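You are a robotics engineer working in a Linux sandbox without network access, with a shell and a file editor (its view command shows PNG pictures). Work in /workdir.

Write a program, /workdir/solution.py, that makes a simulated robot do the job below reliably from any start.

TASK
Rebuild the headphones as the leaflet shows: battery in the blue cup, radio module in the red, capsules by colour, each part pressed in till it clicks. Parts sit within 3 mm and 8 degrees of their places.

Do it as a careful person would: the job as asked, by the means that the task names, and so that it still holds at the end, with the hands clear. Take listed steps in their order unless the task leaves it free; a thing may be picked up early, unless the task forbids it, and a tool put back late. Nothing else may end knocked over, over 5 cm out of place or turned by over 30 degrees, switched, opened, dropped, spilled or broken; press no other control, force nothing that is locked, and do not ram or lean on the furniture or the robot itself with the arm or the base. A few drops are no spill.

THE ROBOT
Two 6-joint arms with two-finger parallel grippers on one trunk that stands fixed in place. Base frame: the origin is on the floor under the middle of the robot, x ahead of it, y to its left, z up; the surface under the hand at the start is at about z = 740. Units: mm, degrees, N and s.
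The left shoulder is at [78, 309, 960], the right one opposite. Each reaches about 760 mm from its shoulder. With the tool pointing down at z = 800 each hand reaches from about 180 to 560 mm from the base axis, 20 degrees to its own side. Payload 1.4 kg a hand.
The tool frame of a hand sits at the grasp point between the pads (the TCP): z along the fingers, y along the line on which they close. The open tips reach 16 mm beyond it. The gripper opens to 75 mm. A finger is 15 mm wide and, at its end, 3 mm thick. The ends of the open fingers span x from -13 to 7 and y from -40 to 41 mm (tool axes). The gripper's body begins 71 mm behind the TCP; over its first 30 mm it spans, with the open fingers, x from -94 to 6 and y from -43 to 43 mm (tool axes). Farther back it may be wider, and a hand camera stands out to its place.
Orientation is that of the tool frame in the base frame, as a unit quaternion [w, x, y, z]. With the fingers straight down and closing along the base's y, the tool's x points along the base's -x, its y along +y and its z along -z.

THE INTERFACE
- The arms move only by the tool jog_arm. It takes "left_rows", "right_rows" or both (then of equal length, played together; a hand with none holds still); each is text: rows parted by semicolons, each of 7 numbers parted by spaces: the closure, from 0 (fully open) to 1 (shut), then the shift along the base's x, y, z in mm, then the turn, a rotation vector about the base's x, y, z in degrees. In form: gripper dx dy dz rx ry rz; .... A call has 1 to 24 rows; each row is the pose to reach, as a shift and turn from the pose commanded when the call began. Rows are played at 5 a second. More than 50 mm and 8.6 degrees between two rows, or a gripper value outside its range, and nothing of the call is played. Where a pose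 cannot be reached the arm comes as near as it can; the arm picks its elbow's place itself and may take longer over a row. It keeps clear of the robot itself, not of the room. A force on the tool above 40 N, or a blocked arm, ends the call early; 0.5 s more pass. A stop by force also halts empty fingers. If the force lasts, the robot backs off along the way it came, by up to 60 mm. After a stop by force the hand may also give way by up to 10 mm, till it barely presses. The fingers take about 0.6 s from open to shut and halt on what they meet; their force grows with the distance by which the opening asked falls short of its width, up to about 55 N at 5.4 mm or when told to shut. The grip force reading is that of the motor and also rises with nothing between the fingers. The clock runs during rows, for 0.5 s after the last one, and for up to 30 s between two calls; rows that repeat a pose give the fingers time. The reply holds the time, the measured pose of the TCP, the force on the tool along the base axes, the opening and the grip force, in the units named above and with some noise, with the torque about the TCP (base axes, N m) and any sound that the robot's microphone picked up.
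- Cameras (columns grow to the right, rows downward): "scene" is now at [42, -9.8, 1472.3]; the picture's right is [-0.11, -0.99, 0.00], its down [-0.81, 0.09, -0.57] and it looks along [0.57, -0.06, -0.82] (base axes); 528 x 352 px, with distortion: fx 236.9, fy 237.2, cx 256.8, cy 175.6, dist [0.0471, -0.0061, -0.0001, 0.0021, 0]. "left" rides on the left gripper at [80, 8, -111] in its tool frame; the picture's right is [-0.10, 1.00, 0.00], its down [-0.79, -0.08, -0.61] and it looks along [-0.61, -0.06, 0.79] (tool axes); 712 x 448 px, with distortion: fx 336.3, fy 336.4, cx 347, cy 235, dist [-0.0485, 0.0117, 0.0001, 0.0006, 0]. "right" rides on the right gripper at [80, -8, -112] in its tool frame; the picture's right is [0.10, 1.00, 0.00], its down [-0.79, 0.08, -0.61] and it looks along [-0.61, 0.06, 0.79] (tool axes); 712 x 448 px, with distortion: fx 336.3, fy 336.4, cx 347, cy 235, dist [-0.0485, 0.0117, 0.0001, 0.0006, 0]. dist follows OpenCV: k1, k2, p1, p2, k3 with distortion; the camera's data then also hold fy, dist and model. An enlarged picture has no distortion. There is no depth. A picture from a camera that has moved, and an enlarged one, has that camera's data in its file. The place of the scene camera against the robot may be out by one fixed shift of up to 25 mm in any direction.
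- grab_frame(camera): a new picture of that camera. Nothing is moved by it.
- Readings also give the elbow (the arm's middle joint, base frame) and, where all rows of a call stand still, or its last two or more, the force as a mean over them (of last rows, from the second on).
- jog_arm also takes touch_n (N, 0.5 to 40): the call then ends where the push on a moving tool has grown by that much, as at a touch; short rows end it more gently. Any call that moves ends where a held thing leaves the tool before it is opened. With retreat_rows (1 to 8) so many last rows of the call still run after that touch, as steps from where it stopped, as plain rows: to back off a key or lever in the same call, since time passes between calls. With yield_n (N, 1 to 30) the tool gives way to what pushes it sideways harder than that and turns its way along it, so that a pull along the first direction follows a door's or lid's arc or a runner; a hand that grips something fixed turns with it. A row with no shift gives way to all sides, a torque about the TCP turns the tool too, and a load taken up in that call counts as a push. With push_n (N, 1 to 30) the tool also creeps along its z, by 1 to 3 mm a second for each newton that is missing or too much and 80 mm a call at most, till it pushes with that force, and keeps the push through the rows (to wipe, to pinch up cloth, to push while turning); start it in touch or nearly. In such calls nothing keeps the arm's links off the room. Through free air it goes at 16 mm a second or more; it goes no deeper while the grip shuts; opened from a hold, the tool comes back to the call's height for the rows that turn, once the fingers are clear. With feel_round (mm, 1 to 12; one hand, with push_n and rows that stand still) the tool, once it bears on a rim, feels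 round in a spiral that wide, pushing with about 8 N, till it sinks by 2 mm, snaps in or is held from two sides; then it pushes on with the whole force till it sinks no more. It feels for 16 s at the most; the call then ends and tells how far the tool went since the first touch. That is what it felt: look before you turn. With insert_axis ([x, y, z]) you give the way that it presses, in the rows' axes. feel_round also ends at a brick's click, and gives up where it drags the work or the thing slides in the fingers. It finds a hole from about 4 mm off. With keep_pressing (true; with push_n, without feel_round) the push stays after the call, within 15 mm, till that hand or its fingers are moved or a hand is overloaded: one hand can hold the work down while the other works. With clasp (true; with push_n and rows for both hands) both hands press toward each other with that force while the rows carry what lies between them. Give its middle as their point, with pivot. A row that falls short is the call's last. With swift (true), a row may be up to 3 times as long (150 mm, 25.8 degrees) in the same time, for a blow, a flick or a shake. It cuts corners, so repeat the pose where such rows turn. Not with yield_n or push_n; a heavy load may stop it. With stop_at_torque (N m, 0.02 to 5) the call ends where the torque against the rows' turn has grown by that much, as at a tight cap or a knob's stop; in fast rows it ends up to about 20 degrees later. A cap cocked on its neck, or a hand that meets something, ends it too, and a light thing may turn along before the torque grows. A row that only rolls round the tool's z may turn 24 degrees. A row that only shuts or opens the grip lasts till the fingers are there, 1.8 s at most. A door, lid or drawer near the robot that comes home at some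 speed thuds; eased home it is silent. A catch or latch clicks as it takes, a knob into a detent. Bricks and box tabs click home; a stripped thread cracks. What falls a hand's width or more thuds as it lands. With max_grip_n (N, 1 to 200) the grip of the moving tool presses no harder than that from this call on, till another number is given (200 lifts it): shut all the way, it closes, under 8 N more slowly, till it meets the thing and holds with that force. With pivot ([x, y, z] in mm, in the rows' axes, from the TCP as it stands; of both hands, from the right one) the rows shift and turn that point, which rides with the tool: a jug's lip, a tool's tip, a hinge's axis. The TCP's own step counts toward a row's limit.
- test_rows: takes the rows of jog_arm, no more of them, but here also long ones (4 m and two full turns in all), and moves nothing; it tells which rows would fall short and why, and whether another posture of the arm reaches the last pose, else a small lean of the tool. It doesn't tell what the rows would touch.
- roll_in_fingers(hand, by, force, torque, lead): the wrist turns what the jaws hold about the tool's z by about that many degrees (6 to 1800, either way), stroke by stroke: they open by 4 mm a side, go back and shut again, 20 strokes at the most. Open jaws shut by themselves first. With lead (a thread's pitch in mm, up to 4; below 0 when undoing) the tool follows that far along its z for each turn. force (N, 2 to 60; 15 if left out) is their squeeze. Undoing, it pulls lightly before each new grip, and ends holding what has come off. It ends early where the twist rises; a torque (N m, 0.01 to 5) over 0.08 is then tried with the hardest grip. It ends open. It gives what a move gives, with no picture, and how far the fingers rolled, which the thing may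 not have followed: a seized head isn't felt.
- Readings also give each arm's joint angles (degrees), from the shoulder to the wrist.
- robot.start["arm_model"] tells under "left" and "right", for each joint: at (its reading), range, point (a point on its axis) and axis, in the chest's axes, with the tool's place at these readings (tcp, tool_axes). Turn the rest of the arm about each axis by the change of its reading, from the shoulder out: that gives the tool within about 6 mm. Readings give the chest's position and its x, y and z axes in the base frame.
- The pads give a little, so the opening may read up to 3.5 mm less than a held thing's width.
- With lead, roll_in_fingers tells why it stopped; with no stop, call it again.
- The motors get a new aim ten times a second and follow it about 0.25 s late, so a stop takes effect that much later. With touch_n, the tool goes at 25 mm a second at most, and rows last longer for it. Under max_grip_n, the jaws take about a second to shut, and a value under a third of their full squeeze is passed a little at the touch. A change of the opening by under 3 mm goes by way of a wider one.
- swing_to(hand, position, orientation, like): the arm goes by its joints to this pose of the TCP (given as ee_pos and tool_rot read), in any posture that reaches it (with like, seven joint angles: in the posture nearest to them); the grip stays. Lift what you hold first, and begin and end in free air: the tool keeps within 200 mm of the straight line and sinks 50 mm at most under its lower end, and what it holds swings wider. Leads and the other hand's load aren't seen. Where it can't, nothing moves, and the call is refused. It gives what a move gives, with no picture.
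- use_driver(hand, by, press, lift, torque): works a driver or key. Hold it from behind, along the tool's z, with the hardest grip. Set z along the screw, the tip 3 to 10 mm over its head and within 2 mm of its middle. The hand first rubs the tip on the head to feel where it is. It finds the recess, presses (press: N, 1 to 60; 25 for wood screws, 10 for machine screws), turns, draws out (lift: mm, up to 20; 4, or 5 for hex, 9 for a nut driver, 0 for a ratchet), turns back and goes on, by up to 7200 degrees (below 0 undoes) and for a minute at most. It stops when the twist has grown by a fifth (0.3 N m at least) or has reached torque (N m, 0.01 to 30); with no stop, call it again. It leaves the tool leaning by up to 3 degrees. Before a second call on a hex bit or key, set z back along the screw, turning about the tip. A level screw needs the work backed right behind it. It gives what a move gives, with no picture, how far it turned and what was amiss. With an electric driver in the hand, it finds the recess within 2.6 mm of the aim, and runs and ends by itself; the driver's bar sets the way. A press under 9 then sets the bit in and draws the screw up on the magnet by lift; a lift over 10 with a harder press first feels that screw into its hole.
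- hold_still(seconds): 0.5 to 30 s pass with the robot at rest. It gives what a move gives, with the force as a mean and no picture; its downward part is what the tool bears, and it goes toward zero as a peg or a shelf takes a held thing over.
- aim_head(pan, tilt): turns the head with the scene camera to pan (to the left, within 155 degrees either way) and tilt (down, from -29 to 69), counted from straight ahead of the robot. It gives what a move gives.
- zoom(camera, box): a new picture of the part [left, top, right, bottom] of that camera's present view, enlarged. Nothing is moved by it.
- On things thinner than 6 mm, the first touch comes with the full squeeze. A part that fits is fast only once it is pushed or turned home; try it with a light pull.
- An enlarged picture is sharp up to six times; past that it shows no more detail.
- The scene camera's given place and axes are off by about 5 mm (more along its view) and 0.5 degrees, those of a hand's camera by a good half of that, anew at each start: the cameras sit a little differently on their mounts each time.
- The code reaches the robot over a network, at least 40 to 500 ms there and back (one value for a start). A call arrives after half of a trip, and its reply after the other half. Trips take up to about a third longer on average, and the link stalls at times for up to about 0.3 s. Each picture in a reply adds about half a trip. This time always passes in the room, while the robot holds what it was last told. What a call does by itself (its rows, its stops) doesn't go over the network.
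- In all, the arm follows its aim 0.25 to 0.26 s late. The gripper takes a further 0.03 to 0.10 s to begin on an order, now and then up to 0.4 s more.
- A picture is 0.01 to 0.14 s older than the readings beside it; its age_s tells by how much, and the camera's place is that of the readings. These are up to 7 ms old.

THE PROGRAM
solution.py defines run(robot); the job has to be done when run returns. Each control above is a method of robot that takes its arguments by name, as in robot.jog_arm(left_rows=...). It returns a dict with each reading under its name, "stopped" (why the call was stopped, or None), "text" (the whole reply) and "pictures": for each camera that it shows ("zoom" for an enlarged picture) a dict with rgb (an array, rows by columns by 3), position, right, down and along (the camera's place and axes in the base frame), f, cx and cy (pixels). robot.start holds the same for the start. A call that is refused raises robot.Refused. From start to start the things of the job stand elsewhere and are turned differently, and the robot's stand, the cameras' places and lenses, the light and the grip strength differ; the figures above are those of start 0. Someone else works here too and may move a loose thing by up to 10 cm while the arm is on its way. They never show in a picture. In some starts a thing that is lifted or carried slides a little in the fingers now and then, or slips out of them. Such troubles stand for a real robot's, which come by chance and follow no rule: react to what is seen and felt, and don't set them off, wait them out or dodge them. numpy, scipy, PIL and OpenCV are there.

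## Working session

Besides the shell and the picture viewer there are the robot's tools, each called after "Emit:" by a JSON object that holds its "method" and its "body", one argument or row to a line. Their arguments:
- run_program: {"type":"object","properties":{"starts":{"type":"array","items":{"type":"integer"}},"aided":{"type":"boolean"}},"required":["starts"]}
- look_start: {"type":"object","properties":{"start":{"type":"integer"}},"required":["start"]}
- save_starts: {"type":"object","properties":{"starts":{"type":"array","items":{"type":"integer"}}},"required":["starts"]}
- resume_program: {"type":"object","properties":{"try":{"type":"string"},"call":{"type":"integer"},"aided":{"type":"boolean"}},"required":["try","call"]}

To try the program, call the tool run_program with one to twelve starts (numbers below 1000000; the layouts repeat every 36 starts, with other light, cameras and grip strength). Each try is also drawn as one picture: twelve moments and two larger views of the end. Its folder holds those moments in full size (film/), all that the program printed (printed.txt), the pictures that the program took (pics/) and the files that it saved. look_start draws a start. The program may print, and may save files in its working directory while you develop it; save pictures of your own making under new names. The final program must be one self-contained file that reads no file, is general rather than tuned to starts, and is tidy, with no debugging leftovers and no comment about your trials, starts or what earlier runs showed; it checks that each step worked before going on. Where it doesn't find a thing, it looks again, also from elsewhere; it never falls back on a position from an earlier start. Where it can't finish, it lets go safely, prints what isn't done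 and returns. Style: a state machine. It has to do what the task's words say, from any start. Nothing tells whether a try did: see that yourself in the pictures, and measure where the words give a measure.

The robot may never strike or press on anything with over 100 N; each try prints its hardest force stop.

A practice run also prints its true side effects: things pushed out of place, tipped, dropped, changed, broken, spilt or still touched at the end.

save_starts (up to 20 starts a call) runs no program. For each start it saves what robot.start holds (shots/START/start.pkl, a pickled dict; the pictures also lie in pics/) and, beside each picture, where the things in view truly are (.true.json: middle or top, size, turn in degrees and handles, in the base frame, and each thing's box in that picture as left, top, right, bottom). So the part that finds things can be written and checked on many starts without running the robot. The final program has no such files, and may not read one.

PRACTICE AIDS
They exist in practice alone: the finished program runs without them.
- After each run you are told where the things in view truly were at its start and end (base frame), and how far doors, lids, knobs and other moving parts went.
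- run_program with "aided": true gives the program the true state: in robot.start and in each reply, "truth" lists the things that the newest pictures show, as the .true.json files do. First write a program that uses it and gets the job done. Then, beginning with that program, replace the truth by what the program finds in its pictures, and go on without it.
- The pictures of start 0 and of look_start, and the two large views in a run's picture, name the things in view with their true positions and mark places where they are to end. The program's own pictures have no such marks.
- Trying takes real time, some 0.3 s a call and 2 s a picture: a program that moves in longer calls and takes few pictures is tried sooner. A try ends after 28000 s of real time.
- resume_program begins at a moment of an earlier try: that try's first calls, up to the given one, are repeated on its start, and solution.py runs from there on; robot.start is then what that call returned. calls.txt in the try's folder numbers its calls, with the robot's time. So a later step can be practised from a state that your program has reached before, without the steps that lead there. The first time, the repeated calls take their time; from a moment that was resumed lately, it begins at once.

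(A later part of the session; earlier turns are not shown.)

Emit:
{"method": "run_program", "body": {
  "starts": [60,61,62,63,64,65,66,67,68,69,70,71]
}}

```text
start 60: the program ran to its end; ended at 698 s after 419 calls; force stops 0; side effects: none; picture: runs/037_start60/film.png
truly, at the start (base frame, mm): bare headphone frame middle [601.0, 50.0, 753.0], turned -90.0 degrees; headphone battery middle [415.0, 215.0, 746.0], turned -137.0 degrees; radio module middle [384.0, -36.0, 746.0], turned 31.0 degrees; baffle ring middle [538.0, 241.0, 748.0], turned 45.0 degrees; blue speaker capsule middle [435.0, 327.0, 748.0], turned 164.0 degrees; ear pad middle [687.0, 246.0, 753.0], turned 89.0 degrees; baffle ring middle [517.0, -124.0, 748.0], turned -3.0 degrees; red speaker capsule middle [417.0, -140.0, 748.0], turned 101.0 degrees; ear pad middle [645.0, -157.0, 753.0], turned -144.0 degrees; headband cushion middle [481.0, -242.0, 753.0], turned 34.0 degrees; wheelhouse middle [530.0, -395.0, 755.0], turned -105.0 degrees; wheelhouse roof middle [545.0, -322.0, 751.0], turned -70.0 degrees; model sea base middle [572.0, -620.0, 756.0], turned -90.0 degrees; blue tape gun middle [564.0, 499.0, 769.0], turned 10.0 degrees
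truly, at the end (base frame, mm): bare headphone frame middle [518.0, -58.0, 753.0], turned -13.0 degrees; baffle ring middle [443.0, -98.0, 769.0], turned 129.0 degrees; blue speaker capsule middle [443.0, -98.0, 778.0], turned -109.0 degrees; ear pad middle [443.0, -98.0, 788.0], turned 168.0 degrees; baffle ring middle [566.0, -127.0, 769.0], turned 50.0 degrees; red speaker capsule middle [566.0, -127.0, 778.0], turned 127.0 degrees; ear pad middle [566.0, -127.0, 788.0], turned -40.0 degrees; headband cushion middle [538.0, 28.0, 756.0], turned -12.0 degrees; brown carton right bottom flap middle [460.0, 710.0, 744.0], turned to -0.0 degrees (shut 90.0, open 0.0); wheelhouse middle [530.0, -395.0, 755.0], turned -105.0 degrees; brown carton back bottom flap middle [456.0, 740.0, 751.0], turned to 0.0 degrees (shut 90.0, open 0.0); blue tape gun middle [564.0, 499.0, 769.0], turned 10.0 degrees; model sea base middle [572.0, -620.0, 756.0], turned -90.0 degrees; wheelhouse roof middle [545.0, -322.0, 751.0], turned -70.0 degrees; brown carton right wall middle [540.0, 710.0, 744.0], turned to 2.0 degrees (shut 90.0, open 0.0); brown carton back wall middle [540.0, 740.0, 751.0], turned to 178.0 degrees (shut 90.0, open 0.0)
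truly, parts that move: brown carton back bottom flap turns from 90 (shut) to 0 (open) degrees: 0 at the start, 0 to 0 on the way, 0 at the end; brown carton right wall turns from 90 (shut) to 0 (open) degrees: 2 at the start, 2 to 2 on the way, 2 at the end; brown carton right bottom flap turns from 90 (shut) to 0 (open) degrees: -0 at the start, -0 to -0 on the way, -0 at the end; brown carton back wall turns from 90 (shut) to 0 (open) degrees: 178 at the start, 178 to 178 on the way, 178 at the end
The headphones are rebuilt.

start 61: the program ran to its end; ended at 834 s after 534 calls; force stops 0; side effects: none; picture: runs/037_start61/film.png
truly, at the start (base frame, mm): bare headphone frame middle [584.0, 36.0, 753.0], turned -87.0 degrees; headphone battery middle [384.0, 178.0, 746.0], turned 88.0 degrees; radio module middle [393.0, -79.0, 746.0], turned -130.0 degrees; baffle ring middle [494.0, 273.0, 748.0], turned -106.0 degrees; blue speaker capsule middle [399.0, 259.0, 748.0], turned -180.0 degrees; ear pad middle [648.0, 213.0, 753.0], turned -96.0 degrees; baffle ring middle [399.0, 40.0, 748.0], turned -63.0 degrees; red speaker capsule middle [362.0, -210.0, 748.0], turned 177.0 degrees; ear pad middle [582.0, -166.0, 753.0], turned 168.0 degrees; headband cushion middle [438.0, -162.0, 753.0], turned -51.0 degrees; wheelhouse middle [480.0, -395.0, 755.0], turned -105.0 degrees; wheelhouse roof middle [495.0, -322.0, 751.0], turned -70.0 degrees; model sea base middle [522.0, -620.0, 756.0], turned -90.0 degrees; blue tape gun middle [514.0, 499.0, 769.0], turned 10.0 degrees; deckhouse middle [625.0, -365.0, 755.0], turned -28.0 degrees
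truly, at the end (base frame, mm): bare headphone frame middle [503.0, 38.0, 753.0], turned -180.0 degrees; baffle ring middle [565.0, 94.0, 769.0], turned -2.0 degrees; blue speaker capsule middle [565.0, 94.0, 778.0], turned -61.0 degrees; ear pad middle [565.0, 94.0, 788.0], turned 141.0 degrees; baffle ring middle [439.0, 93.0, 769.0], turned -163.0 degrees; red speaker capsule middle [439.0, 93.0, 778.0], turned 154.0 degrees; ear pad middle [439.0, 93.0, 788.0], turned 94.0 degrees; headband cushion middle [504.0, -51.0, 756.0], turned -179.0 degrees; brown carton right bottom flap middle [410.0, 710.0, 744.0], turned to -0.0 degrees (shut 90.0, open 0.0); wheelhouse middle [480.0, -395.0, 755.0], turned -105.0 degrees; brown carton back bottom flap middle [406.0, 740.0, 751.0], turned to 0.0 degrees (shut 90.0, open 0.0); blue tape gun middle [514.0, 499.0, 769.0], turned 10.0 degrees; model sea base middle [522.0, -620.0, 756.0], turned -90.0 degrees; brown carton right wall middle [490.0, 710.0, 744.0], turned to 2.0 degrees (shut 90.0, open 0.0); wheelhouse roof middle [495.0, -322.0, 751.0], turned -70.0 degrees; brown carton back wall middle [490.0, 740.0, 751.0], turned to 178.0 degrees (shut 90.0, open 0.0)
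truly, parts that move: brown carton back wall turns from 90 (shut) to 0 (open) degrees: 178 at the start, 178 to 178 on the way, 178 at the end; brown carton right top flap turns from 90 (shut) to 0 (open) degrees: -0 at the start, -0 to -0 on the way, -0 at the end; brown carton back bottom flap turns from 90 (shut) to 0 (open) degrees: 0 at the start, 0 to 0 on the way, 0 at the end; brown carton right wall turns from 90 (shut) to 0 (open) degrees: 2 at the start, 2 to 2 on the way, 2 at the end; brown carton right bottom flap turns from 90 (shut) to 0 (open) degrees: -0 at the start, -0 to -0 on the way, -0 at the end
The headphones are rebuilt.

start 62: the program ran to its end; ended at 584 s after 400 calls; force stops 0; side effects: none; picture: runs/037_start62/film.png
truly, at the start (base frame, mm): bare headphone frame middle [471.0, -9.0, 753.0], turned -98.0 degrees; headphone battery middle [287.0, 36.0, 746.0], turned 42.0 degrees; radio module middle [290.0, -113.0, 746.0], turned -173.0 degrees; baffle ring middle [381.0, 228.0, 748.0], turned -1.0 degrees; blue speaker capsule middle [261.0, 183.0, 748.0], turned -104.0 degrees; ear pad middle [507.0, 222.0, 753.0], turned -50.0 degrees; baffle ring middle [389.0, -321.0, 748.0], turned 90.0 degrees; red speaker capsule middle [322.0, -185.0, 748.0], turned -22.0 degrees; ear pad middle [522.0, -250.0, 753.0], turned 106.0 degrees; headband cushion middle [277.0, -41.0, 753.0], turned -96.0 degrees; wheelhouse roof middle [395.0, -422.0, 751.0], turned -70.0 degrees; wheelhouse middle [380.0, -495.0, 755.0], turned -105.0 degrees; deckhouse middle [525.0, -465.0, 755.0], turned -28.0 degrees; blue tape gun middle [414.0, 399.0, 769.0], turned 10.0 degrees
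truly, at the end (base frame, mm): bare headphone frame middle [437.0, -95.0, 753.0], turned -151.0 degrees; baffle ring middle [466.0, -15.0, 769.0], turned -90.0 degrees; blue speaker capsule middle [466.0, -15.0, 778.0], turned -79.0 degrees; ear pad middle [466.0, -15.0, 788.0], turned -125.0 degrees; baffle ring middle [355.0, -75.0, 769.0], turned 17.0 degrees; red speaker capsule middle [355.0, -75.0, 778.0], turned 41.0 degrees; ear pad middle [355.0, -75.0, 788.0], turned 94.0 degrees; headband cushion middle [480.0, -172.0, 756.0], turned -152.0 degrees; brown carton right bottom flap middle [310.0, 610.0, 744.0], turned to -0.0 degrees (shut 90.0, open 0.0); wheelhouse middle [380.0, -495.0, 755.0], turned -105.0 degrees; brown carton back bottom flap middle [306.0, 640.0, 751.0], turned to 0.0 degrees (shut 90.0, open 0.0); brown carton right wall middle [390.0, 610.0, 744.0], turned to 2.0 degrees (shut 90.0, open 0.0); wheelhouse roof middle [395.0, -422.0, 751.0], turned -70.0 degrees; brown carton back wall middle [390.0, 640.0, 751.0], turned to 178.0 degrees (shut 90.0, open 0.0); blue tape gun middle [414.0, 399.0, 769.0], turned 10.0 degrees; brown carton back top flap middle [474.0, 640.0, 751.0], turned to 0.0 degrees (shut 90.0, open 0.0)
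truly, parts that move: brown carton back bottom flap turns from 90 (shut) to 0 (open) degrees: 0 at the start, 0 to 0 on the way, 0 at the end; brown carton right wall turns from 90 (shut) to 0 (open) degrees: 2 at the start, 2 to 2 on the way, 2 at the end; brown carton back wall turns from 90 (shut) to 0 (open) degrees: 178 at the start, 178 to 178 on the way, 178 at the end; brown carton right bottom flap turns from 90 (shut) to 0 (open) degrees: -0 at the start, -0 to -0 on the way, -0 at the end; brown carton back top flap turns from 90 (shut) to 0 (open) degrees: 0 at the start, 0 to 0 on the way, 0 at the end
The headphones are rebuilt.

start 63: the program ran to its end; ended at 2423 s after 1235 calls; force stops 0; side effects: none; picture: runs/037_start63/film.png
truly, at the start (base frame, mm): bare headphone frame middle [568.0, -96.0, 753.0], turned -8.0 degrees; headphone battery middle [512.0, 119.0, 746.0], turned -126.0 degrees; radio module middle [401.0, -186.0, 746.0], turned 110.0 degrees; baffle ring middle [513.0, 207.0, 748.0], turned 98.0 degrees; blue speaker capsule middle [399.0, 215.0, 748.0], turned -74.0 degrees; ear pad middle [662.0, 152.0, 753.0], turned 111.0 degrees; baffle ring middle [540.0, -280.0, 748.0], turned 25.0 degrees; red speaker capsule middle [407.0, -263.0, 748.0], turned -101.0 degrees; ear pad middle [689.0, -291.0, 753.0], turned 147.0 degrees; headband cushion middle [419.0, -70.0, 753.0], turned -86.0 degrees; brown carton right bottom flap middle [460.0, 610.0, 744.0], turned to -0.0 degrees (shut 90.0, open 0.0); blue tape gun middle [564.0, 399.0, 769.0], turned 10.0 degrees; brown carton back bottom flap middle [456.0, 640.0, 751.0], turned to 0.0 degrees (shut 90.0, open 0.0); wheelhouse middle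 [530.0, -495.0, 755.0], turned -105.0 degrees; brown carton back wall middle [540.0, 640.0, 751.0], turned to 178.0 degrees (shut 90.0, open 0.0)
truly, at the end (base frame, mm): bare headphone frame middle [558.0, 23.0, 753.0], turned -113.0 degrees; baffle ring middle [482.0, -13.0, 769.0], turned 25.0 degrees; blue speaker capsule middle [532.0, 103.0, 778.0], turned -138.0 degrees; ear pad middle [532.0, 103.0, 788.0], turned 65.0 degrees; baffle ring middle [532.0, 103.0, 769.0], turned -65.0 degrees; red speaker capsule middle [482.0, -13.0, 778.0], turned 67.0 degrees; ear pad middle [689.0, -291.0, 753.0], turned 147.0 degrees; headband cushion middle [419.0, -70.0, 753.0], turned -86.0 degrees; brown carton right bottom flap middle [460.0, 610.0, 744.0], turned to -0.0 degrees (shut 90.0, open 0.0); brown carton back bottom flap middle [456.0, 640.0, 751.0], turned to 0.0 degrees (shut 90.0, open 0.0); wheelhouse middle [530.0, -495.0, 755.0], turned -105.0 degrees; brown carton right wall middle [540.0, 610.0, 744.0], turned to 2.0 degrees (shut 90.0, open 0.0); wheelhouse roof middle [545.0, -422.0, 751.0], turned -70.0 degrees; brown carton back wall middle [540.0, 640.0, 751.0], turned to 178.0 degrees (shut 90.0, open 0.0); brown carton front bottom flap middle [456.0, 780.0, 742.0], turned to 0.0 degrees (shut 90.0, open 0.0); blue tape gun middle [564.0, 399.0, 769.0], turned 10.0 degrees
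truly, parts that move: brown carton right bottom flap turns from 90 (shut) to 0 (open) degrees: -0 at the start, -0 to -0 on the way, -0 at the end; brown carton back bottom flap turns from 90 (shut) to 0 (open) degrees: 0 at the start, 0 to 0 on the way, 0 at the end; brown carton back wall turns from 90 (shut) to 0 (open) degrees: 178 at the start, 178 to 178 on the way, 178 at the end; brown carton front bottom flap turns from 90 (shut) to 0 (open) degrees: 0 at the start, 0 to 0 on the way, 0 at the end; brown carton right wall turns from 90 (shut) to 0 (open) degrees: 2 at the start, 2 to 2 on the way, 2 at the end; brown carton left bottom flap turns from 90 (shut) to 0 (open) degrees: 0 at the start, 0 to 0 on the way, 0 at the end; brown carton back top flap turns from 90 (shut) to 0 (open) degrees: 0 at the start, 0 to 0 on the way, 0 at the end; brown carton right top flap turns from 90 (shut) to 0 (open) degrees: -0 at the start, -0 to -0 on the way, -0 at the end
Not done: ear pad (red), cushion (band)

start 64: the program ran to its end; ended at 658 s after 411 calls; force stops 0; side effects: none; picture: runs/037_start64/film.png
truly, at the start (base frame, mm): bare headphone frame middle [538.0, 14.0, 753.0], turned -178.0 degrees; headphone battery middle [365.0, 86.0, 746.0], turned 64.0 degrees; radio module middle [297.0, -85.0, 746.0], turned 89.0 degrees; baffle ring middle [440.0, 188.0, 748.0], turned -10.0 degrees; blue speaker capsule middle [338.0, 220.0, 748.0], turned 128.0 degrees; ear pad middle [582.0, 230.0, 753.0], turned -42.0 degrees; baffle ring middle [450.0, -181.0, 748.0], turned 172.0 degrees; red speaker capsule middle [342.0, -190.0, 748.0], turned -89.0 degrees; ear pad middle [580.0, -161.0, 753.0], turned -81.0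 degrees; headband cushion middle [325.0, -7.0, 753.0], turned 135.0 degrees; wheelhouse roof middle [445.0, -372.0, 751.0], turned -70.0 degrees; blue tape gun middle [464.0, 449.0, 769.0], turned 10.0 degrees; brown carton right bottom flap middle [360.0, 660.0, 744.0], turned to -0.0 degrees (shut 90.0, open 0.0); brown carton back bottom flap middle [356.0, 690.0, 751.0], turned to 0.0 degrees (shut 90.0, open 0.0); wheelhouse middle [430.0, -445.0, 755.0], turned -105.0 degrees; brown carton right wall middle [440.0, 660.0, 744.0], turned to 2.0 degrees (shut 90.0, open 0.0)
truly, at the end (base frame, mm): bare headphone frame middle [548.0, 8.0, 753.0], turned 179.0 degrees; baffle ring middle [485.0, 65.0, 769.0], turned -29.0 degrees; blue speaker capsule middle [611.0, 64.0, 778.0], turned 67.0 degrees; ear pad middle [611.0, 64.0, 788.0], turned -24.0 degrees; baffle ring middle [611.0, 64.0, 769.0], turned -148.0 degrees; red speaker capsule middle [485.0, 65.0, 778.0], turned -64.0 degrees; ear pad middle [485.0, 65.0, 788.0], turned -55.0 degrees; headband cushion middle [547.0, -80.0, 756.0], turned 179.0 degrees; wheelhouse middle [430.0, -445.0, 755.0], turned -105.0 degrees; brown carton back bottom flap middle [356.0, 690.0, 751.0], turned to 0.0 degrees (shut 90.0, open 0.0); blue tape gun middle [464.0, 449.0, 769.0], turned 10.0 degrees; wheelhouse roof middle [445.0, -372.0, 751.0], turned -70.0 degrees; brown carton back wall middle [440.0, 690.0, 751.0], turned to 178.0 degrees (shut 90.0, open 0.0); model sea base middle [472.0, -670.0, 756.0], turned -90.0 degrees; brown carton back top flap middle [524.0, 690.0, 751.0], turned to 0.0 degrees (shut 90.0, open 0.0); brown carton front bottom flap middle [356.0, 830.0, 742.0], turned to 0.0 degrees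 (shut 90.0, open 0.0)
truly, parts that move: brown carton right bottom flap turns from 90 (shut) to 0 (open) degrees: -0 at the start, -0 to -0 on the way, -0 at the end; brown carton back bottom flap turns from 90 (shut) to 0 (open) degrees: 0 at the start, 0 to 0 on the way, 0 at the end; brown carton right wall turns from 90 (shut) to 0 (open) degrees: 2 at the start, 2 to 2 on the way, 2 at the end; brown carton back wall turns from 90 (shut) to 0 (open) degrees: 178 at the start, 178 to 178 on the way, 178 at the end; brown carton back top flap turns from 90 (shut) to 0 (open) degrees: 0 at the start, 0 to 0 on the way, 0 at the end; brown carton front bottom flap turns from 90 (shut) to 0 (open) degrees: 0 at the start, 0 to 0 on the way, 0 at the end
The headphones are rebuilt.

start 65: the program ran to its end; ended at 614 s after 406 calls; force stops 0; side effects: none; picture: runs/037_start65/film.png
truly, at the start (base frame, mm): bare headphone frame middle [602.0, 35.0, 753.0], turned -69.0 degrees; headphone battery middle [436.0, -36.0, 746.0], turned -118.0 degrees; radio module middle [450.0, -240.0, 746.0], turned 175.0 degrees; baffle ring middle [521.0, 283.0, 748.0], turned -79.0 degrees; blue speaker capsule middle [410.0, 215.0, 748.0], turned 136.0 degrees; ear pad middle [660.0, 291.0, 753.0], turned 91.0 degrees; baffle ring middle [545.0, -210.0, 748.0], turned 117.0 degrees; red speaker capsule middle [414.0, -189.0, 748.0], turned -85.0 degrees; ear pad middle [690.0, -209.0, 753.0], turned 59.0 degrees; headband cushion middle [376.0, -39.0, 753.0], turned 114.0 degrees; wheelhouse roof middle [545.0, -372.0, 751.0], turned -70.0 degrees; wheelhouse middle [530.0, -445.0, 755.0], turned -105.0 degrees
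truly, at the end (base frame, mm): bare headphone frame middle [498.0, 1.0, 753.0], turned -168.0 degrees; baffle ring middle [549.0, 68.0, 769.0], turned -164.0 degrees; blue speaker capsule middle [549.0, 68.0, 778.0], turned 10.0 degrees; ear pad middle [549.0, 68.0, 788.0], turned -63.0 degrees; baffle ring middle [425.0, 42.0, 769.0], turned 89.0 degrees; red speaker capsule middle [425.0, 42.0, 778.0], turned 149.0 degrees; ear pad middle [425.0, 42.0, 788.0], turned 7.0 degrees; headband cushion middle [517.0, -86.0, 756.0], turned -168.0 degrees; brown carton back bottom flap middle [456.0, 690.0, 751.0], turned to 0.0 degrees (shut 90.0, open 0.0); wheelhouse middle [530.0, -445.0, 755.0], turned -105.0 degrees; wheelhouse roof middle [545.0, -372.0, 751.0], turned -70.0 degrees; brown carton back wall middle [540.0, 690.0, 751.0], turned to 178.0 degrees (shut 90.0, open 0.0); blue tape gun middle [564.0, 449.0, 769.0], turned 10.0 degrees; model sea base middle [572.0, -670.0, 756.0], turned -90.0 degrees; brown carton front bottom flap middle [456.0, 830.0, 742.0], turned to 0.0 degrees (shut 90.0, open 0.0); brown carton left bottom flap middle [460.0, 860.0, 748.0], turned to 0.0 degrees (shut 90.0, open 0.0)
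truly, parts that move: brown carton right top flap turns from 90 (shut) to 0 (open) degrees: -0 at the start, -0 to -0 on the way, -0 at the end; brown carton left bottom flap turns from 90 (shut) to 0 (open) degrees: 0 at the start, 0 to 0 on the way, 0 at the end; brown carton back top flap turns from 90 (shut) to 0 (open) degrees: 0 at the start, 0 to 0 on the way, 0 at the end; brown carton back bottom flap turns from 90 (shut) to 0 (open) degrees: 0 at the start, 0 to 0 on the way, 0 at the end; brown carton back wall turns from 90 (shut) to 0 (open) degrees: 178 at the start, 178 to 178 on the way, 178 at the end; brown carton right wall turns from 90 (shut) to 0 (open) degrees: 2 at the start, 2 to 2 on the way, 2 at the end; brown carton right bottom flap turns from 90 (shut) to 0 (open) degrees: -0 at the start, -0 to -0 on the way, -0 at the end; brown carton front bottom flap turns from 90 (shut) to 0 (open) degrees: 0 at the start, 0 to 0 on the way, 0 at the end
The headphones are rebuilt.

start 66: the program ran to its end; ended at 626 s after 411 calls; force stops 0; side effects: none; picture: runs/037_start66/film.png
truly, at the start (base frame, mm): bare headphone frame middle [592.0, 115.0, 753.0], turned -85.0 degrees; headphone battery middle [327.0, 273.0, 746.0], turned -136.0 degrees; radio module middle [341.0, -92.0, 746.0], turned -49.0 degrees; baffle ring middle [417.0, 234.0, 748.0], turned -79.0 degrees; blue speaker capsule middle [365.0, 342.0, 748.0], turned -115.0 degrees; ear pad middle [664.0, 376.0, 753.0], turned -155.0 degrees; baffle ring middle [505.0, -63.0, 748.0], turned 178.0 degrees; red speaker capsule middle [422.0, 7.0, 748.0], turned -94.0 degrees; ear pad middle [625.0, -111.0, 753.0], turned -89.0 degrees;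 headband cushion middle [483.0, 368.0, 753.0], turned 45.0 degrees; wheelhouse roof middle [495.0, -272.0, 751.0], turned -70.0 degrees; blue tape gun middle [514.0, 549.0, 769.0], turned 10.0 degrees; wheelhouse middle [480.0, -345.0, 755.0], turned -105.0 degrees
truly, at the end (base frame, mm): bare headphone frame middle [501.0, 167.0, 753.0], turned 12.0 degrees; baffle ring middle [451.0, 99.0, 769.0], turned 133.0 degrees; blue speaker capsule middle [451.0, 99.0, 778.0], turned 13.0 degrees; ear pad middle [451.0, 99.0, 788.0], turned -39.0 degrees; baffle ring middle [574.0, 125.0, 769.0], turned -69.0 degrees; red speaker capsule middle [574.0, 125.0, 778.0], turned 0.0 degrees; ear pad middle [574.0, 125.0, 788.0], turned 21.0 degrees; headband cushion middle [483.0, 254.0, 756.0], turned 12.0 degrees; model sea base middle [522.0, -570.0, 756.0], turned -90.0 degrees; blue tape gun middle [514.0, 549.0, 769.0], turned 10.0 degrees; wheelhouse middle [480.0, -345.0, 755.0], turned -105.0 degrees; brown carton back bottom flap middle [406.0, 790.0, 751.0], turned to 0.0 degrees (shut 90.0, open 0.0); wheelhouse roof middle [495.0, -272.0, 751.0], turned -70.0 degrees; brown carton back wall middle [490.0, 790.0, 751.0], turned to 178.0 degrees (shut 90.0, open 0.0)
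truly, parts that move: brown carton right top flap turns from 90 (shut) to 0 (open) degrees: -0 at the start, -0 to -0 on the way, -0 at the end; brown carton back bottom flap turns from 90 (shut) to 0 (open) degrees: 0 at the start, 0 to 0 on the way, 0 at the end; brown carton back wall turns from 90 (shut) to 0 (open) degrees: 178 at the start, 178 to 178 on the way, 178 at the end; brown carton right bottom flap turns from 90 (shut) to 0 (open) degrees: -0 at the start, -0 to -0 on the way, -0 at the end; brown carton right wall turns from 90 (shut) to 0 (open) degrees: 2 at the start, 2 to 2 on the way, 2 at the end; brown carton back top flap turns from 90 (shut) to 0 (open) degrees: 0 at the start, 0 to 0 on the way, 0 at the end
The headphones are rebuilt.

start 67: the program ran to its end; ended at 666 s after 423 calls; force stops 0; side effects: none; picture: runs/037_start67/film.png
truly, at the start (base frame, mm): bare headphone frame middle [517.0, 8.0, 753.0], turned -92.0 degrees; headphone battery middle [358.0, 192.0, 746.0], turned 88.0 degrees; radio module middle [327.0, -20.0, 746.0], turned -101.0 degrees; baffle ring middle [446.0, 200.0, 748.0], turned 108.0 degrees; blue speaker capsule middle [318.0, 296.0, 748.0], turned 60.0 degrees; ear pad middle [582.0, 231.0, 753.0], turned -142.0 degrees; baffle ring middle [451.0, -178.0, 748.0], turned 73.0 degrees; red speaker capsule middle [328.0, -121.0, 748.0], turned 178.0 degrees; ear pad middle [608.0, -173.0, 753.0], turned -87.0 degrees; headband cushion middle [317.0, 98.0, 753.0], turned 35.0 degrees; wheelhouse roof middle [445.0, -372.0, 751.0], turned -70.0 degrees; wheelhouse middle [430.0, -445.0, 755.0], turned -105.0 degrees; blue tape gun middle [464.0, 449.0, 769.0],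 turned 10.0 degrees; deckhouse middle [575.0, -415.0, 755.0], turned -28.0 degrees
truly, at the end (base frame, mm): bare headphone frame middle [447.0, 79.0, 753.0], turned -13.0 degrees; baffle ring middle [373.0, 39.0, 769.0], turned -141.0 degrees; blue speaker capsule middle [373.0, 39.0, 778.0], turned -177.0 degrees; ear pad middle [373.0, 39.0, 788.0], turned -112.0 degrees; baffle ring middle [496.0, 11.0, 769.0], turned 158.0 degrees; red speaker capsule middle [496.0, 11.0, 778.0], turned -32.0 degrees; ear pad middle [496.0, 11.0, 788.0], turned -30.0 degrees; headband cushion middle [467.0, 166.0, 756.0], turned -13.0 degrees; brown carton right bottom flap middle [360.0, 660.0, 744.0], turned to -0.0 degrees (shut 90.0, open 0.0); wheelhouse middle [430.0, -445.0, 755.0], turned -105.0 degrees; brown carton back bottom flap middle [356.0, 690.0, 751.0], turned to 0.0 degrees (shut 90.0, open 0.0); blue tape gun middle [464.0, 449.0, 769.0], turned 10.0 degrees; brown carton right wall middle [440.0, 660.0, 744.0], turned to 2.0 degrees (shut 90.0, open 0.0); wheelhouse roof middle [445.0, -372.0, 751.0], turned -70.0 degrees; brown carton back wall middle [440.0, 690.0, 751.0], turned to 178.0 degrees (shut 90.0, open 0.0); model sea base middle [472.0, -670.0, 756.0], turned -90.0 degrees
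truly, parts that move: brown carton right wall turns from 90 (shut) to 0 (open) degrees: 2 at the start, 2 to 2 on the way, 2 at the end; brown carton back wall turns from 90 (shut) to 0 (open) degrees: 178 at the start, 178 to 178 on the way, 178 at the end; brown carton right top flap turns from 90 (shut) to 0 (open) degrees: -0 at the start, -0 to -0 on the way, -0 at the end; brown carton back top flap turns from 90 (shut) to 0 (open) degrees: 0 at the start, 0 to 0 on the way, 0 at the end; brown carton right bottom flap turns from 90 (shut) to 0 (open) degrees: -0 at the start, -0 to -0 on the way, -0 at the end; brown carton back bottom flap turns from 90 (shut) to 0 (open) degrees: 0 at the start, 0 to 0 on the way, 0 at the end
The headphones are rebuilt.

start 68: the program ran to its end; ended at 627 s after 410 calls; force stops 0; side effects: none; picture: runs/037_start68/film.png
truly, at the start (base frame, mm): bare headphone frame middle [643.0, 1.0, 753.0], turned -92.0 degrees; headphone battery middle [486.0, 12.0, 746.0], turned -125.0 degrees; radio module middle [499.0, -71.0, 746.0], turned -126.0 degrees; baffle ring middle [497.0, 218.0, 748.0], turned 61.0 degrees; blue speaker capsule middle [384.0, 202.0, 748.0], turned 138.0 degrees; ear pad middle [684.0, 196.0, 753.0], turned -155.0 degrees; baffle ring middle [533.0, -210.0, 748.0], turned 84.0 degrees; red speaker capsule middle [444.0, -253.0, 748.0], turned 94.0 degrees; ear pad middle [673.0, -200.0, 753.0], turned -118.0 degrees; headband cushion middle [464.0, 78.0, 753.0], turned 174.0 degrees; wheelhouse middle [530.0, -445.0, 755.0], turned -105.0 degrees; model sea base middle [572.0, -670.0, 756.0], turned -90.0 degrees; wheelhouse roof middle [545.0, -372.0, 751.0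], turned -70.0 degrees; deckhouse middle [675.0, -415.0, 755.0], turned -28.0 degrees
truly, at the end (base frame, mm): bare headphone frame middle [590.0, -80.0, 753.0], turned -170.0 degrees; baffle ring middle [643.0, -14.0, 769.0], turned -108.0 degrees; blue speaker capsule middle [643.0, -14.0, 778.0], turned -4.0 degrees; ear pad middle [643.0, -14.0, 788.0], turned 127.0 degrees; baffle ring middle [519.0, -36.0, 769.0], turned 8.0 degrees; red speaker capsule middle [519.0, -36.0, 778.0], turned 84.0 degrees; ear pad middle [519.0, -36.0, 788.0], turned -177.0 degrees; headband cushion middle [606.0, -167.0, 756.0], turned -170.0 degrees; brown carton back bottom flap middle [456.0, 690.0, 751.0], turned to 0.0 degrees (shut 90.0, open 0.0); wheelhouse middle [530.0, -445.0, 755.0], turned -105.0 degrees; blue tape gun middle [564.0, 449.0, 769.0], turned 10.0 degrees; wheelhouse roof middle [545.0, -372.0, 751.0], turned -70.0 degrees; brown carton back wall middle [540.0, 690.0, 751.0], turned to 178.0 degrees (shut 90.0, open 0.0); model sea base middle [572.0, -670.0, 756.0], turned -90.0 degrees; brown carton front bottom flap middle [456.0, 830.0, 742.0], turned to 0.0 degrees (shut 90.0, open 0.0); brown carton left bottom flap middle [460.0, 860.0, 748.0], turned to 0.0 degrees (shut 90.0, open 0.0)
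truly, parts that move: brown carton back bottom flap turns from 90 (shut) to 0 (open) degrees: 0 at the start, 0 to 0 on the way, 0 at the end; brown carton right wall turns from 90 (shut) to 0 (open) degrees: 2 at the start, 2 to 2 on the way, 2 at the end; brown carton back wall turns from 90 (shut) to 0 (open) degrees: 178 at the start, 178 to 178 on the way, 178 at the end; brown carton left bottom flap turns from 90 (shut) to 0 (open) degrees: 0 at the start, 0 to 0 on the way, 0 at the end; brown carton back top flap turns from 90 (shut) to 0 (open) degrees: 0 at the start, 0 to 0 on the way, 0 at the end; brown carton front bottom flap turns from 90 (shut) to 0 (open) degrees: 0 at the start, 0 to 0 on the way, 0 at the end
The headphones are rebuilt.

start 69: the program ran to its end; ended at 526 s after 366 calls; force stops 0; side effects: none; picture: runs/037_start69/film.png
truly, at the start (base frame, mm): bare headphone frame middle [499.0, 88.0, 753.0], turned -91.0 degrees; headphone battery middle [303.0, 257.0, 746.0], turned 158.0 degrees; radio module middle [335.0, 18.0, 746.0], turned 15.0 degrees; baffle ring middle [433.0, 293.0, 748.0], turned -86.0 degrees; blue speaker capsule middle [285.0, 372.0, 748.0], turned -12.0 degrees; ear pad middle [591.0, 296.0, 753.0], turned 131.0 degrees; baffle ring middle [418.0, -79.0, 748.0], turned 179.0 degrees; red speaker capsule middle [262.0, -136.0, 748.0], turned 73.0 degrees; ear pad middle [566.0, -120.0, 753.0], turned -48.0 degrees; headband cushion middle [321.0, 114.0, 753.0], turned -40.0 degrees; wheelhouse roof middle [445.0, -272.0, 751.0], turned -70.0 degrees; wheelhouse middle [430.0, -345.0, 755.0], turned -105.0 degrees; blue tape gun middle [464.0, 549.0, 769.0], turned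 10.0 degrees; deckhouse middle [575.0, -315.0, 755.0], turned -28.0 degrees
truly, at the end (base frame, mm): bare headphone frame middle [440.0, 207.0, 753.0], turned -41.0 degrees; baffle ring middle [356.0, 207.0, 769.0], turned -70.0 degrees; blue speaker capsule middle [356.0, 207.0, 778.0], turned -31.0 degrees; ear pad middle [356.0, 207.0, 788.0], turned 89.0 degrees; baffle ring middle [450.0, 123.0, 769.0], turned -63.0 degrees; red speaker capsule middle [450.0, 123.0, 778.0], turned 162.0 degrees; ear pad middle [450.0, 123.0, 788.0], turned -1.0 degrees; headband cushion middle [499.0, 273.0, 756.0], turned -42.0 degrees; blue tape gun middle [464.0, 549.0, 769.0], turned 10.0 degrees; model sea base middle [472.0, -570.0, 756.0], turned -90.0 degrees; wheelhouse middle [430.0, -345.0, 755.0], turned -105.0 degrees; brown carton right bottom flap middle [360.0, 760.0, 744.0], turned to -0.0 degrees (shut 90.0, open 0.0); brown carton back bottom flap middle [356.0, 790.0, 751.0], turned to 0.0 degrees (shut 90.0, open 0.0); brown carton right wall middle [440.0, 760.0, 744.0], turned to 2.0 degrees (shut 90.0, open 0.0); wheelhouse roof middle [445.0, -272.0, 751.0], turned -70.0 degrees; brown carton back wall middle [440.0, 790.0, 751.0], turned to 178.0 degrees (shut 90.0, open 0.0)
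truly, parts that move: brown carton back wall turns from 90 (shut) to 0 (open) degrees: 178 at the start, 178 to 178 on the way, 178 at the end; brown carton back top flap turns from 90 (shut) to 0 (open) degrees: 0 at the start, 0 to 0 on the way, 0 at the end; brown carton right bottom flap turns from 90 (shut) to 0 (open) degrees: -0 at the start, -0 to -0 on the way, -0 at the end; brown carton back bottom flap turns from 90 (shut) to 0 (open) degrees: 0 at the start, 0 to 0 on the way, 0 at the end; brown carton right wall turns from 90 (shut) to 0 (open) degrees: 2 at the start, 2 to 2 on the way, 2 at the end
The headphones are rebuilt.

start 70: the program ran to its end; ended at 585 s after 398 calls; force stops 0; side effects: none; picture: runs/037_start70/film.png
truly, at the start (base frame, mm): bare headphone frame middle [583.0, 45.0, 753.0], turned -87.0 degrees; headphone battery middle [342.0, 180.0, 746.0], turned -36.0 degrees; radio module middle [354.0, 56.0, 746.0], turned 117.0 degrees; baffle ring middle [526.0, 282.0, 748.0], turned -83.0 degrees; blue speaker capsule middle [414.0, 234.0, 748.0], turned -74.0 degrees; ear pad middle [643.0, 334.0, 753.0], turned 168.0 degrees; baffle ring middle [477.0, -140.0, 748.0], turned -54.0 degrees; red speaker capsule middle [343.0, -192.0, 748.0], turned 104.0 degrees; ear pad middle [627.0, -158.0, 753.0], turned -110.0 degrees; headband cushion middle [426.0, 365.0, 753.0], turned 179.0 degrees; wheelhouse roof middle [495.0, -322.0, 751.0], turned -70.0 degrees; wheelhouse middle [480.0, -395.0, 755.0], turned -105.0 degrees; blue tape gun middle [514.0, 499.0, 769.0], turned 10.0 degrees; brown carton right bottom flap middle [410.0, 710.0, 744.0], turned to -0.0 degrees (shut 90.0, open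 0.0); brown carton back bottom flap middle [406.0, 740.0, 751.0], turned to 0.0 degrees (shut 90.0, open 0.0); deckhouse middle [625.0, -365.0, 755.0], turned -28.0 degrees
truly, at the end (base frame, mm): bare headphone frame middle [469.0, 203.0, 753.0], turned -149.0 degrees; baffle ring middle [495.0, 284.0, 769.0], turned -150.0 degrees; blue speaker capsule middle [495.0, 284.0, 778.0], turned 3.0 degrees; ear pad middle [495.0, 284.0, 788.0], turned 53.0 degrees; baffle ring middle [386.0, 219.0, 769.0], turned -85.0 degrees; red speaker capsule middle [386.0, 219.0, 778.0], turned -3.0 degrees; ear pad middle [386.0, 219.0, 788.0], turned -173.0 degrees; headband cushion middle [514.0, 127.0, 756.0], turned -149.0 degrees; wheelhouse middle [480.0, -395.0, 755.0], turned -105.0 degrees; blue tape gun middle [514.0, 499.0, 769.0], turned 10.0 degrees; brown carton back bottom flap middle [406.0, 740.0, 751.0], turned to 0.0 degrees (shut 90.0, open 0.0); model sea base middle [522.0, -620.0, 756.0], turned -90.0 degrees; wheelhouse roof middle [495.0, -322.0, 751.0], turned -70.0 degrees; brown carton back wall middle [490.0, 740.0, 751.0], turned to 178.0 degrees (shut 90.0, open 0.0); brown carton back top flap middle [574.0, 740.0, 751.0], turned to 0.0 degrees (shut 90.0, open 0.0); deckhouse middle [625.0, -365.0, 755.0], turned -28.0 degrees
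truly, parts that move: brown carton right bottom flap turns from 90 (shut) to 0 (open) degrees: -0 at the start, -0 to -0 on the way, -0 at the end; brown carton back bottom flap turns from 90 (shut) to 0 (open) degrees: 0 at the start, 0 to 0 on the way, 0 at the end; brown carton back wall turns from 90 (shut) to 0 (open) degrees: 178 at the start, 178 to 178 on the way, 178 at the end; brown carton back top flap turns from 90 (shut) to 0 (open) degrees: 0 at the start, 0 to 0 on the way, 0 at the end; brown carton right wall turns from 90 (shut) to 0 (open) degrees: 2 at the start, 2 to 2 on the way, 2 at the end; brown carton right top flap turns from 90 (shut) to 0 (open) degrees: -0 at the start, -0 to -0 on the way, -0 at the end
The headphones are rebuilt.

start 71: the program ran to its end; ended at 736 s after 401 calls; force stops 0; side effects: none; picture: runs/037_start71/film.png
truly, at the start (base frame, mm): bare headphone frame middle [590.0, -33.0, 753.0], turned -87.0 degrees; headphone battery middle [435.0, 48.0, 746.0], turned 73.0 degrees; radio module middle [434.0, -83.0, 746.0], turned -12.0 degrees; baffle ring middle [583.0, 152.0, 748.0], turned 80.0 degrees; blue speaker capsule middle [388.0, 229.0, 748.0], turned -58.0 degrees; ear pad middle [588.0, 279.0, 753.0], turned -104.0 degrees; baffle ring middle [483.0, -217.0, 748.0], turned 155.0 degrees; red speaker capsule middle [363.0, -205.0, 748.0], turned 138.0 degrees; ear pad middle [628.0, -234.0, 753.0], turned -134.0 degrees; headband cushion middle [437.0, 136.0, 753.0], turned 161.0 degrees; blue tape gun middle [514.0, 449.0, 769.0], turned 10.0 degrees; brown carton right bottom flap middle [410.0, 660.0, 744.0], turned to -0.0 degrees (shut 90.0, open 0.0); brown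 carton back bottom flap middle [406.0, 690.0, 751.0], turned to 0.0 degrees (shut 90.0, open 0.0); brown carton back wall middle [490.0, 690.0, 751.0], turned to 178.0 degrees (shut 90.0, open 0.0); wheelhouse roof middle [495.0, -372.0, 751.0], turned -70.0 degrees; wheelhouse middle [480.0, -445.0, 755.0], turned -105.0 degrees
truly, at the end (base frame, mm): bare headphone frame middle [477.0, -53.0, 753.0], turned 28.0 degrees; baffle ring middle [447.0, -132.0, 769.0], turned -171.0 degrees; blue speaker capsule middle [447.0, -132.0, 778.0], turned -13.0 degrees; ear pad middle [447.0, -132.0, 788.0], turned -15.0 degrees; baffle ring middle [559.0, -73.0, 769.0], turned 27.0 degrees; red speaker capsule middle [559.0, -73.0, 778.0], turned -151.0 degrees; ear pad middle [559.0, -73.0, 788.0], turned -15.0 degrees; headband cushion middle [436.0, 25.0, 756.0], turned 27.0 degrees; brown carton back bottom flap middle [406.0, 690.0, 751.0], turned to 0.0 degrees (shut 90.0, open 0.0); wheelhouse middle [480.0, -445.0, 755.0], turned -105.0 degrees; blue tape gun middle [514.0, 449.0, 769.0], turned 10.0 degrees; wheelhouse roof middle [495.0, -372.0, 751.0], turned -70.0 degrees; brown carton back wall middle [490.0, 690.0, 751.0], turned to 178.0 degrees (shut 90.0, open 0.0); model sea base middle [522.0, -670.0, 756.0], turned -90.0 degrees; brown carton front bottom flap middle [406.0, 830.0, 742.0], turned to 0.0 degrees (shut 90.0, open 0.0); brown carton back top flap middle [574.0, 690.0, 751.0], turned to 0.0 degrees (shut 90.0, open 0.0)
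truly, parts that move: brown carton right bottom flap turns from 90 (shut) to 0 (open) degrees: -0 at the start, -0 to -0 on the way, -0 at the end; brown carton back bottom flap turns from 90 (shut) to 0 (open) degrees: 0 at the start, 0 to 0 on the way, 0 at the end; brown carton back wall turns from 90 (shut) to 0 (open) degrees: 178 at the start, 178 to 178 on the way, 178 at the end; brown carton front bottom flap turns from 90 (shut) to 0 (open) degrees: 0 at the start, 0 to 0 on the way, 0 at the end; brown carton back top flap turns from 90 (shut) to 0 (open) degrees: 0 at the start, 0 to 0 on the way, 0 at the end; brown carton right wall turns from 90 (shut) to 0 (open) degrees: 2 at the start, 2 to 2 on the way, 2 at the end
The headphones are rebuilt.
```

```bash
cd /workdir; ls runs/037_start63; cat runs/037_start63/printed.txt; wc -l runs/037_start63/calls.txt; ls runs/037_start63/pics | wc -l; head -5 runs/037_start63/calls.txt | cut -c1-300; ls dev
```

```text
calls.txt
film
film.png
pics
printed.txt
solution.py
Not done: ear pad (red), cushion (band)
1235 runs/037_start63/calls.txt
600
1 1.4 s aim_head
2 4.4 s jog_arm
3 8.2 s jog_arm
4 8.2 s grab_frame
5 8.4 s zoom
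__pycache__
brief.py
build.py
c1.py
deck.pkl
devjob.py
devlog.py
devsol.sh
drop.py
e1.py
e1_0.pkl
e1_5.pkl
e1_7.pkl
e2.py
e20.py
e21.py
e3.py
e4.py
e5.py
e6.py
e7.py
e8.py
ed.py
f1.py
f2.py
g1.pkl
g1.py
g2.py
g3.py
geo.py
h1.py
h2.py
k1.py
k2.py
l2.py
lay.py
lib.py
load.py
mont.py
off.py
p.py
p1.py
q1.py
r1.py
r2.py
r3.py
s1.py
s2.py
show.sh
sp.py
sv.py
tr.sh
x1.py
x2.py
y1.py
```

View /workdir/runs/037_start63/film.png

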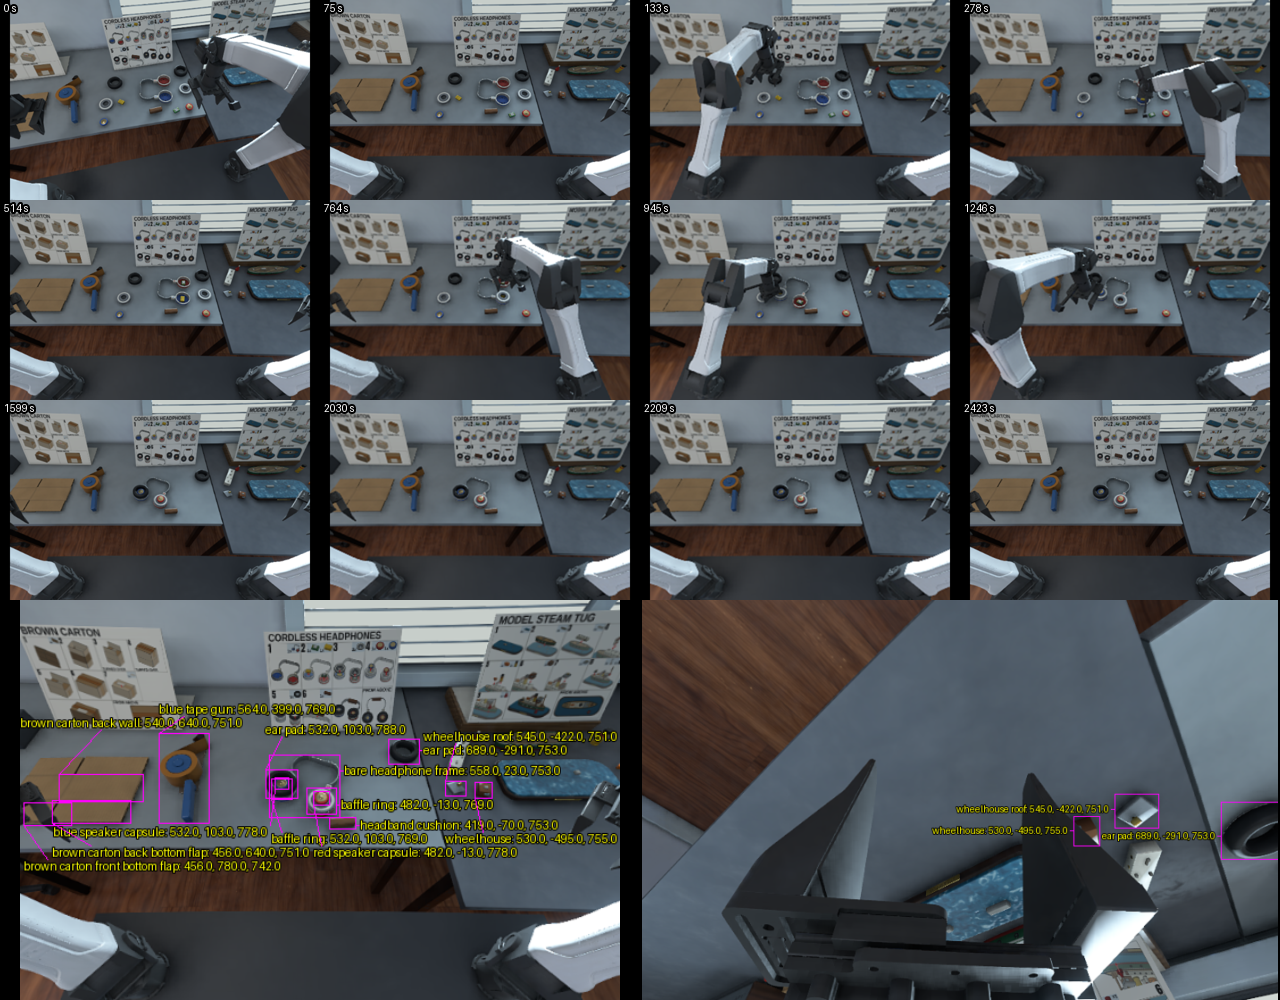

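```bash
cd /workdir; python3 - <<'EOF'
import re,itertools
L=[l.split() for l in open('runs/037_start63/calls.txt')]
out=[]
for k,g in itertools.groupby(L,key=lambda l:l[3]):
    g=list(g); out.append((g[0][0],g[0][1],k,len(g)))
s=''
for n,t,k,c in out:
    ab={'jog_arm':'j','grab_frame':'G','zoom':'z','hold_still':'h','aim_head':'A'}.get(k,k)
    if k=='zoom' and c>=4: s+=f'\n[{n} {t}s SURVEY] '
    else: s+=ab+(str(c) if c>1 else '')
print(s)
EOF
ls runs/037_start63/pics | sed -n '1,40p' | tr '\n' ' '; ls runs/037_start63/pics | tail -5; cat dev/devsol.sh; cat dev/devlog.py | head -120
```

```text
Aj2G
[5 8.4s SURVEY] j2hGj2hGj3hGj4hGjhGj2hGj3G
[39 74.8s SURVEY] j2hGjhGj2hGj2hGj3hGj3hGj3hGj3hGjhGj4hGj5hGj4hGjhGjhGjhGj4hGj2hGj4hGj22hGjhGj2hGj9hGj3G
[171 301.0s SURVEY] j2hGjhGj2hGj2hGj3hGj3hGjhGj3hGj4hGj5hGj5hGj2hGj3hGjhGj3hGj4hGjhGj3hGj2hGj2hGj11hGj2G
[283 514.6s SURVEY] j2hGjhGjhGj2hGj3hGj3hGjhGj3hGj4hGj4hGj5hGj2hGj3hGjhGj3hGj3hGjhGj3hGj2hGj2hGj13hGj2G
[394 722.6s SURVEY] j2hGj2hGj2hGj2hGj3hGj3hGjhGj3hGj4hGj5hGj5hGj2hGj3hGjhGj3hGj4hGjhGj7hGj4hGjhGj3hGj2hGj2hGj9hGj3G
[524 975.9s SURVEY] j2hGjhGj2hGj2hGj4hGj3hGjhGj3hGj4hGj5hGj5hGj2hGj3hGjhGj3hGjhGjhGj3hGj2hGjhGj13hGj3G
[636 1182.5s SURVEY] j2hGjhGj2hGj2hGj4hGj3hGjhGj3hGj4hGj5hGj5hGj2hGj3hGjhGj3hGj3hGjhGj3hGj3hGjhGj8hGj3G
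[746 1395.1s SURVEY] j2hGj2hGj2hGj2hGj3hGj3hGjhGj3hGj4hGj5hGj5hGj2hGj3hGjhGj3hGjhGjhGj4hGj2hGj2hGj10hGj3G
[857 1599.4s SURVEY] j2hGjhGj2hGj2hGj3hGj3hGjhGj3hGj4hGj4hGj5hGj2hGj3hGjhGj3hGj2G
[933 1764.0s SURVEY] j2hGjhGjhGj2hGj4hGj3hGjhGj3hGj4hGj4hGj5hGj2hGj3hGjhGj3hGj2G
[1009 1928.2s SURVEY] j2hGj2hGj2hGj2hGj3hGj3hGjhGj3hGj4hGj4hGj5hGj2hGj3hGjhGj3hGj2G
[1086 2094.1s SURVEY] j2hGjhGj2hGj2hGj3hGj3hGjhGj3hGj4hGj4hGj5hGj2hGj3hGjhGj3hGj2G
[1162 2258.3s SURVEY] j2hGjhGjhGj2hGj3hGj3hGjhGj3hGj4hGj4hGj5hGj2hGj3hGjhGj3hGj2
000_left.json 000_left.png 000_right.json 000_right.png 000_scene.json 000_scene.png 005_scene.json 005_scene.png 006_zoom.json 006_zoom.png 007_zoom.json 007_zoom.png 008_zoom.json 008_zoom.png 009_zoom.json 009_zoom.png 014_left.json 014_left.png 020_left.json 020_left.png 026_left.json 026_left.png 034_right.json 034_right.png 038_right.json 038_right.png 043_right.json 043_right.png 048_scene.json 048_scene.png 049_zoom.json 049_zoom.png 050_zoom.json 050_zoom.png 051_zoom.json 051_zoom.png 052_zoom.json 052_zoom.png 057_left.json 057_left.png 994_zoom.png
995_zoom.json
995_zoom.png
996_zoom.json
996_zoom.png
cat > /workdir/solution.py <<'F'
import sys; sys.path.insert(0,'/workdir/dev')
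import devjob
def run(robot): devjob.main(robot)
F
"""dev-only: logs calls, overlays and truth; never part of the final program"""
import pickle,time,os,json
import numpy as np, cv2
class Log:
    def __init__(s,robot,G):
        s._r=robot; s.start=robot.start; s.Refused=robot.Refused; s.n=0; s.f=open('log.txt','w'); s.truth=robot.start.get('truth',[]); s.G=G; s.clock=0; s.recs=[]; s.t0=time.process_time(); s.quiet=False
        os.makedirs('ov',exist_ok=True)
    def p(s,*a): print(*a,file=s.f,flush=True)
    def __getattr__(s,name):
        fn=getattr(s._r,name)
        def call(**k):
            s.n+=1; r=fn(**k)
            if r.get('pictures'): s.truth=r.get('truth',s.truth)
            if name=='jog_arm':
                h='left' if 'left_rows' in k else 'right'; rows=k[h+'_rows'].split(';'); s.clock=r['clock']
                extra=[l for l in r['text'].split('\n') if not l.startswith(('left','right','clock','chest','head','truth','stops so','stopped in'))]+['SHORT '+l[l.index('('):] for l in r['text'].split('\n') if 'out of reach' in l]
                s.p('  #%d t%.0f %s n%d [%s]'%(s.n,r['clock'],h[0],len(rows),' '.join('%.2f'%float(x) if i==0 else '%.1f'%float(x) for i,x in enumerate(rows[-1].split()))),{a:b for a,b in k.items() if 'rows' not in a} or '',r[h+'_ee_pos'],'F',r[h+'_wrist_force'],'o',r[h+'_opening'],r['stopped'] or '',extra or '')
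            elif name not in('zoom','hold_still'): s.p('  #%d'%s.n,name,*k.values())
            return r
        return call
def install(G,robot):
    L=Log(robot,G); Shot=G['Shot']; World=G['World']; twist=G['twist']; inverse=G['inverse']
    def draw(shot,shape,T,col):
        if len(shot.views)>2: return
        if not hasattr(shot,'im'): shot.im=np.clip(shot.views[0].rgb,0,255).astype(np.uint8)[...,::-1].copy(); shot.n=L.n
        for view,P,px,n,c,s in Shot(shot.views[:1],shot.covers).edges(shape,T):
            for u in px: cv2.circle(shot.im,tuple(np.round(u*8).astype(int)),6,col,-1,cv2.LINE_AA,3)
        cv2.imwrite('ov/%04d.jpg'%shot.n,shot.im,[1,88])
    L.draw=draw
    bf=Shot.best_fit
    def best_fit(self,shape,*a):
        f=bf(self,shape,*a); self.last=f; return f
    Shot.best_fit=best_fit
    cf=World.confirm
    def confirm(self,eye,shot,thing,*a):
        e=self.expect(eye,thing)[0]; old=self.surprise; sur=[-1]
        def sp(*b): sur[0]=old(*b); return sur[0]
        self.surprise=sp; ok=cf(self,eye,shot,thing,*a); del self.surprise; f=shot.last
        if not a or sur[0]>12 or a[0]==0.65: L.p('    confirm',thing.kind.name,ok,'share %.2f n %d chi %.0f'%(f.share,f.count,sur[0]),twist(inverse(e)@f.pose).round(1),'at',thing.pose[:3,3].round(1),'%.1f'%G['yaw_of'](thing.pose))
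        L.recs.append((L.n,thing.kind.name+(str(len(self.done)) if thing is self.frame else ''),f.pose,list(shot.covers),f.share))
        draw(shot,thing.kind.shape,f.pose,(0,255,0) if ok else (0,0,255)); return ok
    World.confirm=confirm
    se=World.search
    def search(self,eye,shot,thing,*a):
        t=time.process_time(); ok=se(self,eye,shot,thing,*a)
        L.p('    around' if L.quiet else '    search',thing.kind.name,ok,'at',thing.pose[:3,3].round(1),'%.1f'%G['yaw_of'](thing.pose),'cpu %.1f'%(time.process_time()-t))
        if ok: draw(shot,thing.kind.shape,self.expect(eye,thing)[0],(255,255,0))
        return ok
    World.search=search
    sa=World.search_aloft
    def search_aloft(self,eye,shot,thing,*a):
        t=time.process_time(); shot.last=None; ok=sa(self,eye,shot,thing,*a); f=shot.last
        L.p('    NOTE aloft' if ok else '    aloft',thing.kind.name,ok,f and '%.2f %d'%(f.share,f.count),f and twist(eye.camera()[0]@f.pose).round(1),'cpu %.1f'%(time.process_time()-t))
        if f: draw(shot,thing.kind.shape,f.pose,(255,255,0) if ok else (0,128,255))
        return ok
    World.search_aloft=search_aloft
    return L
```

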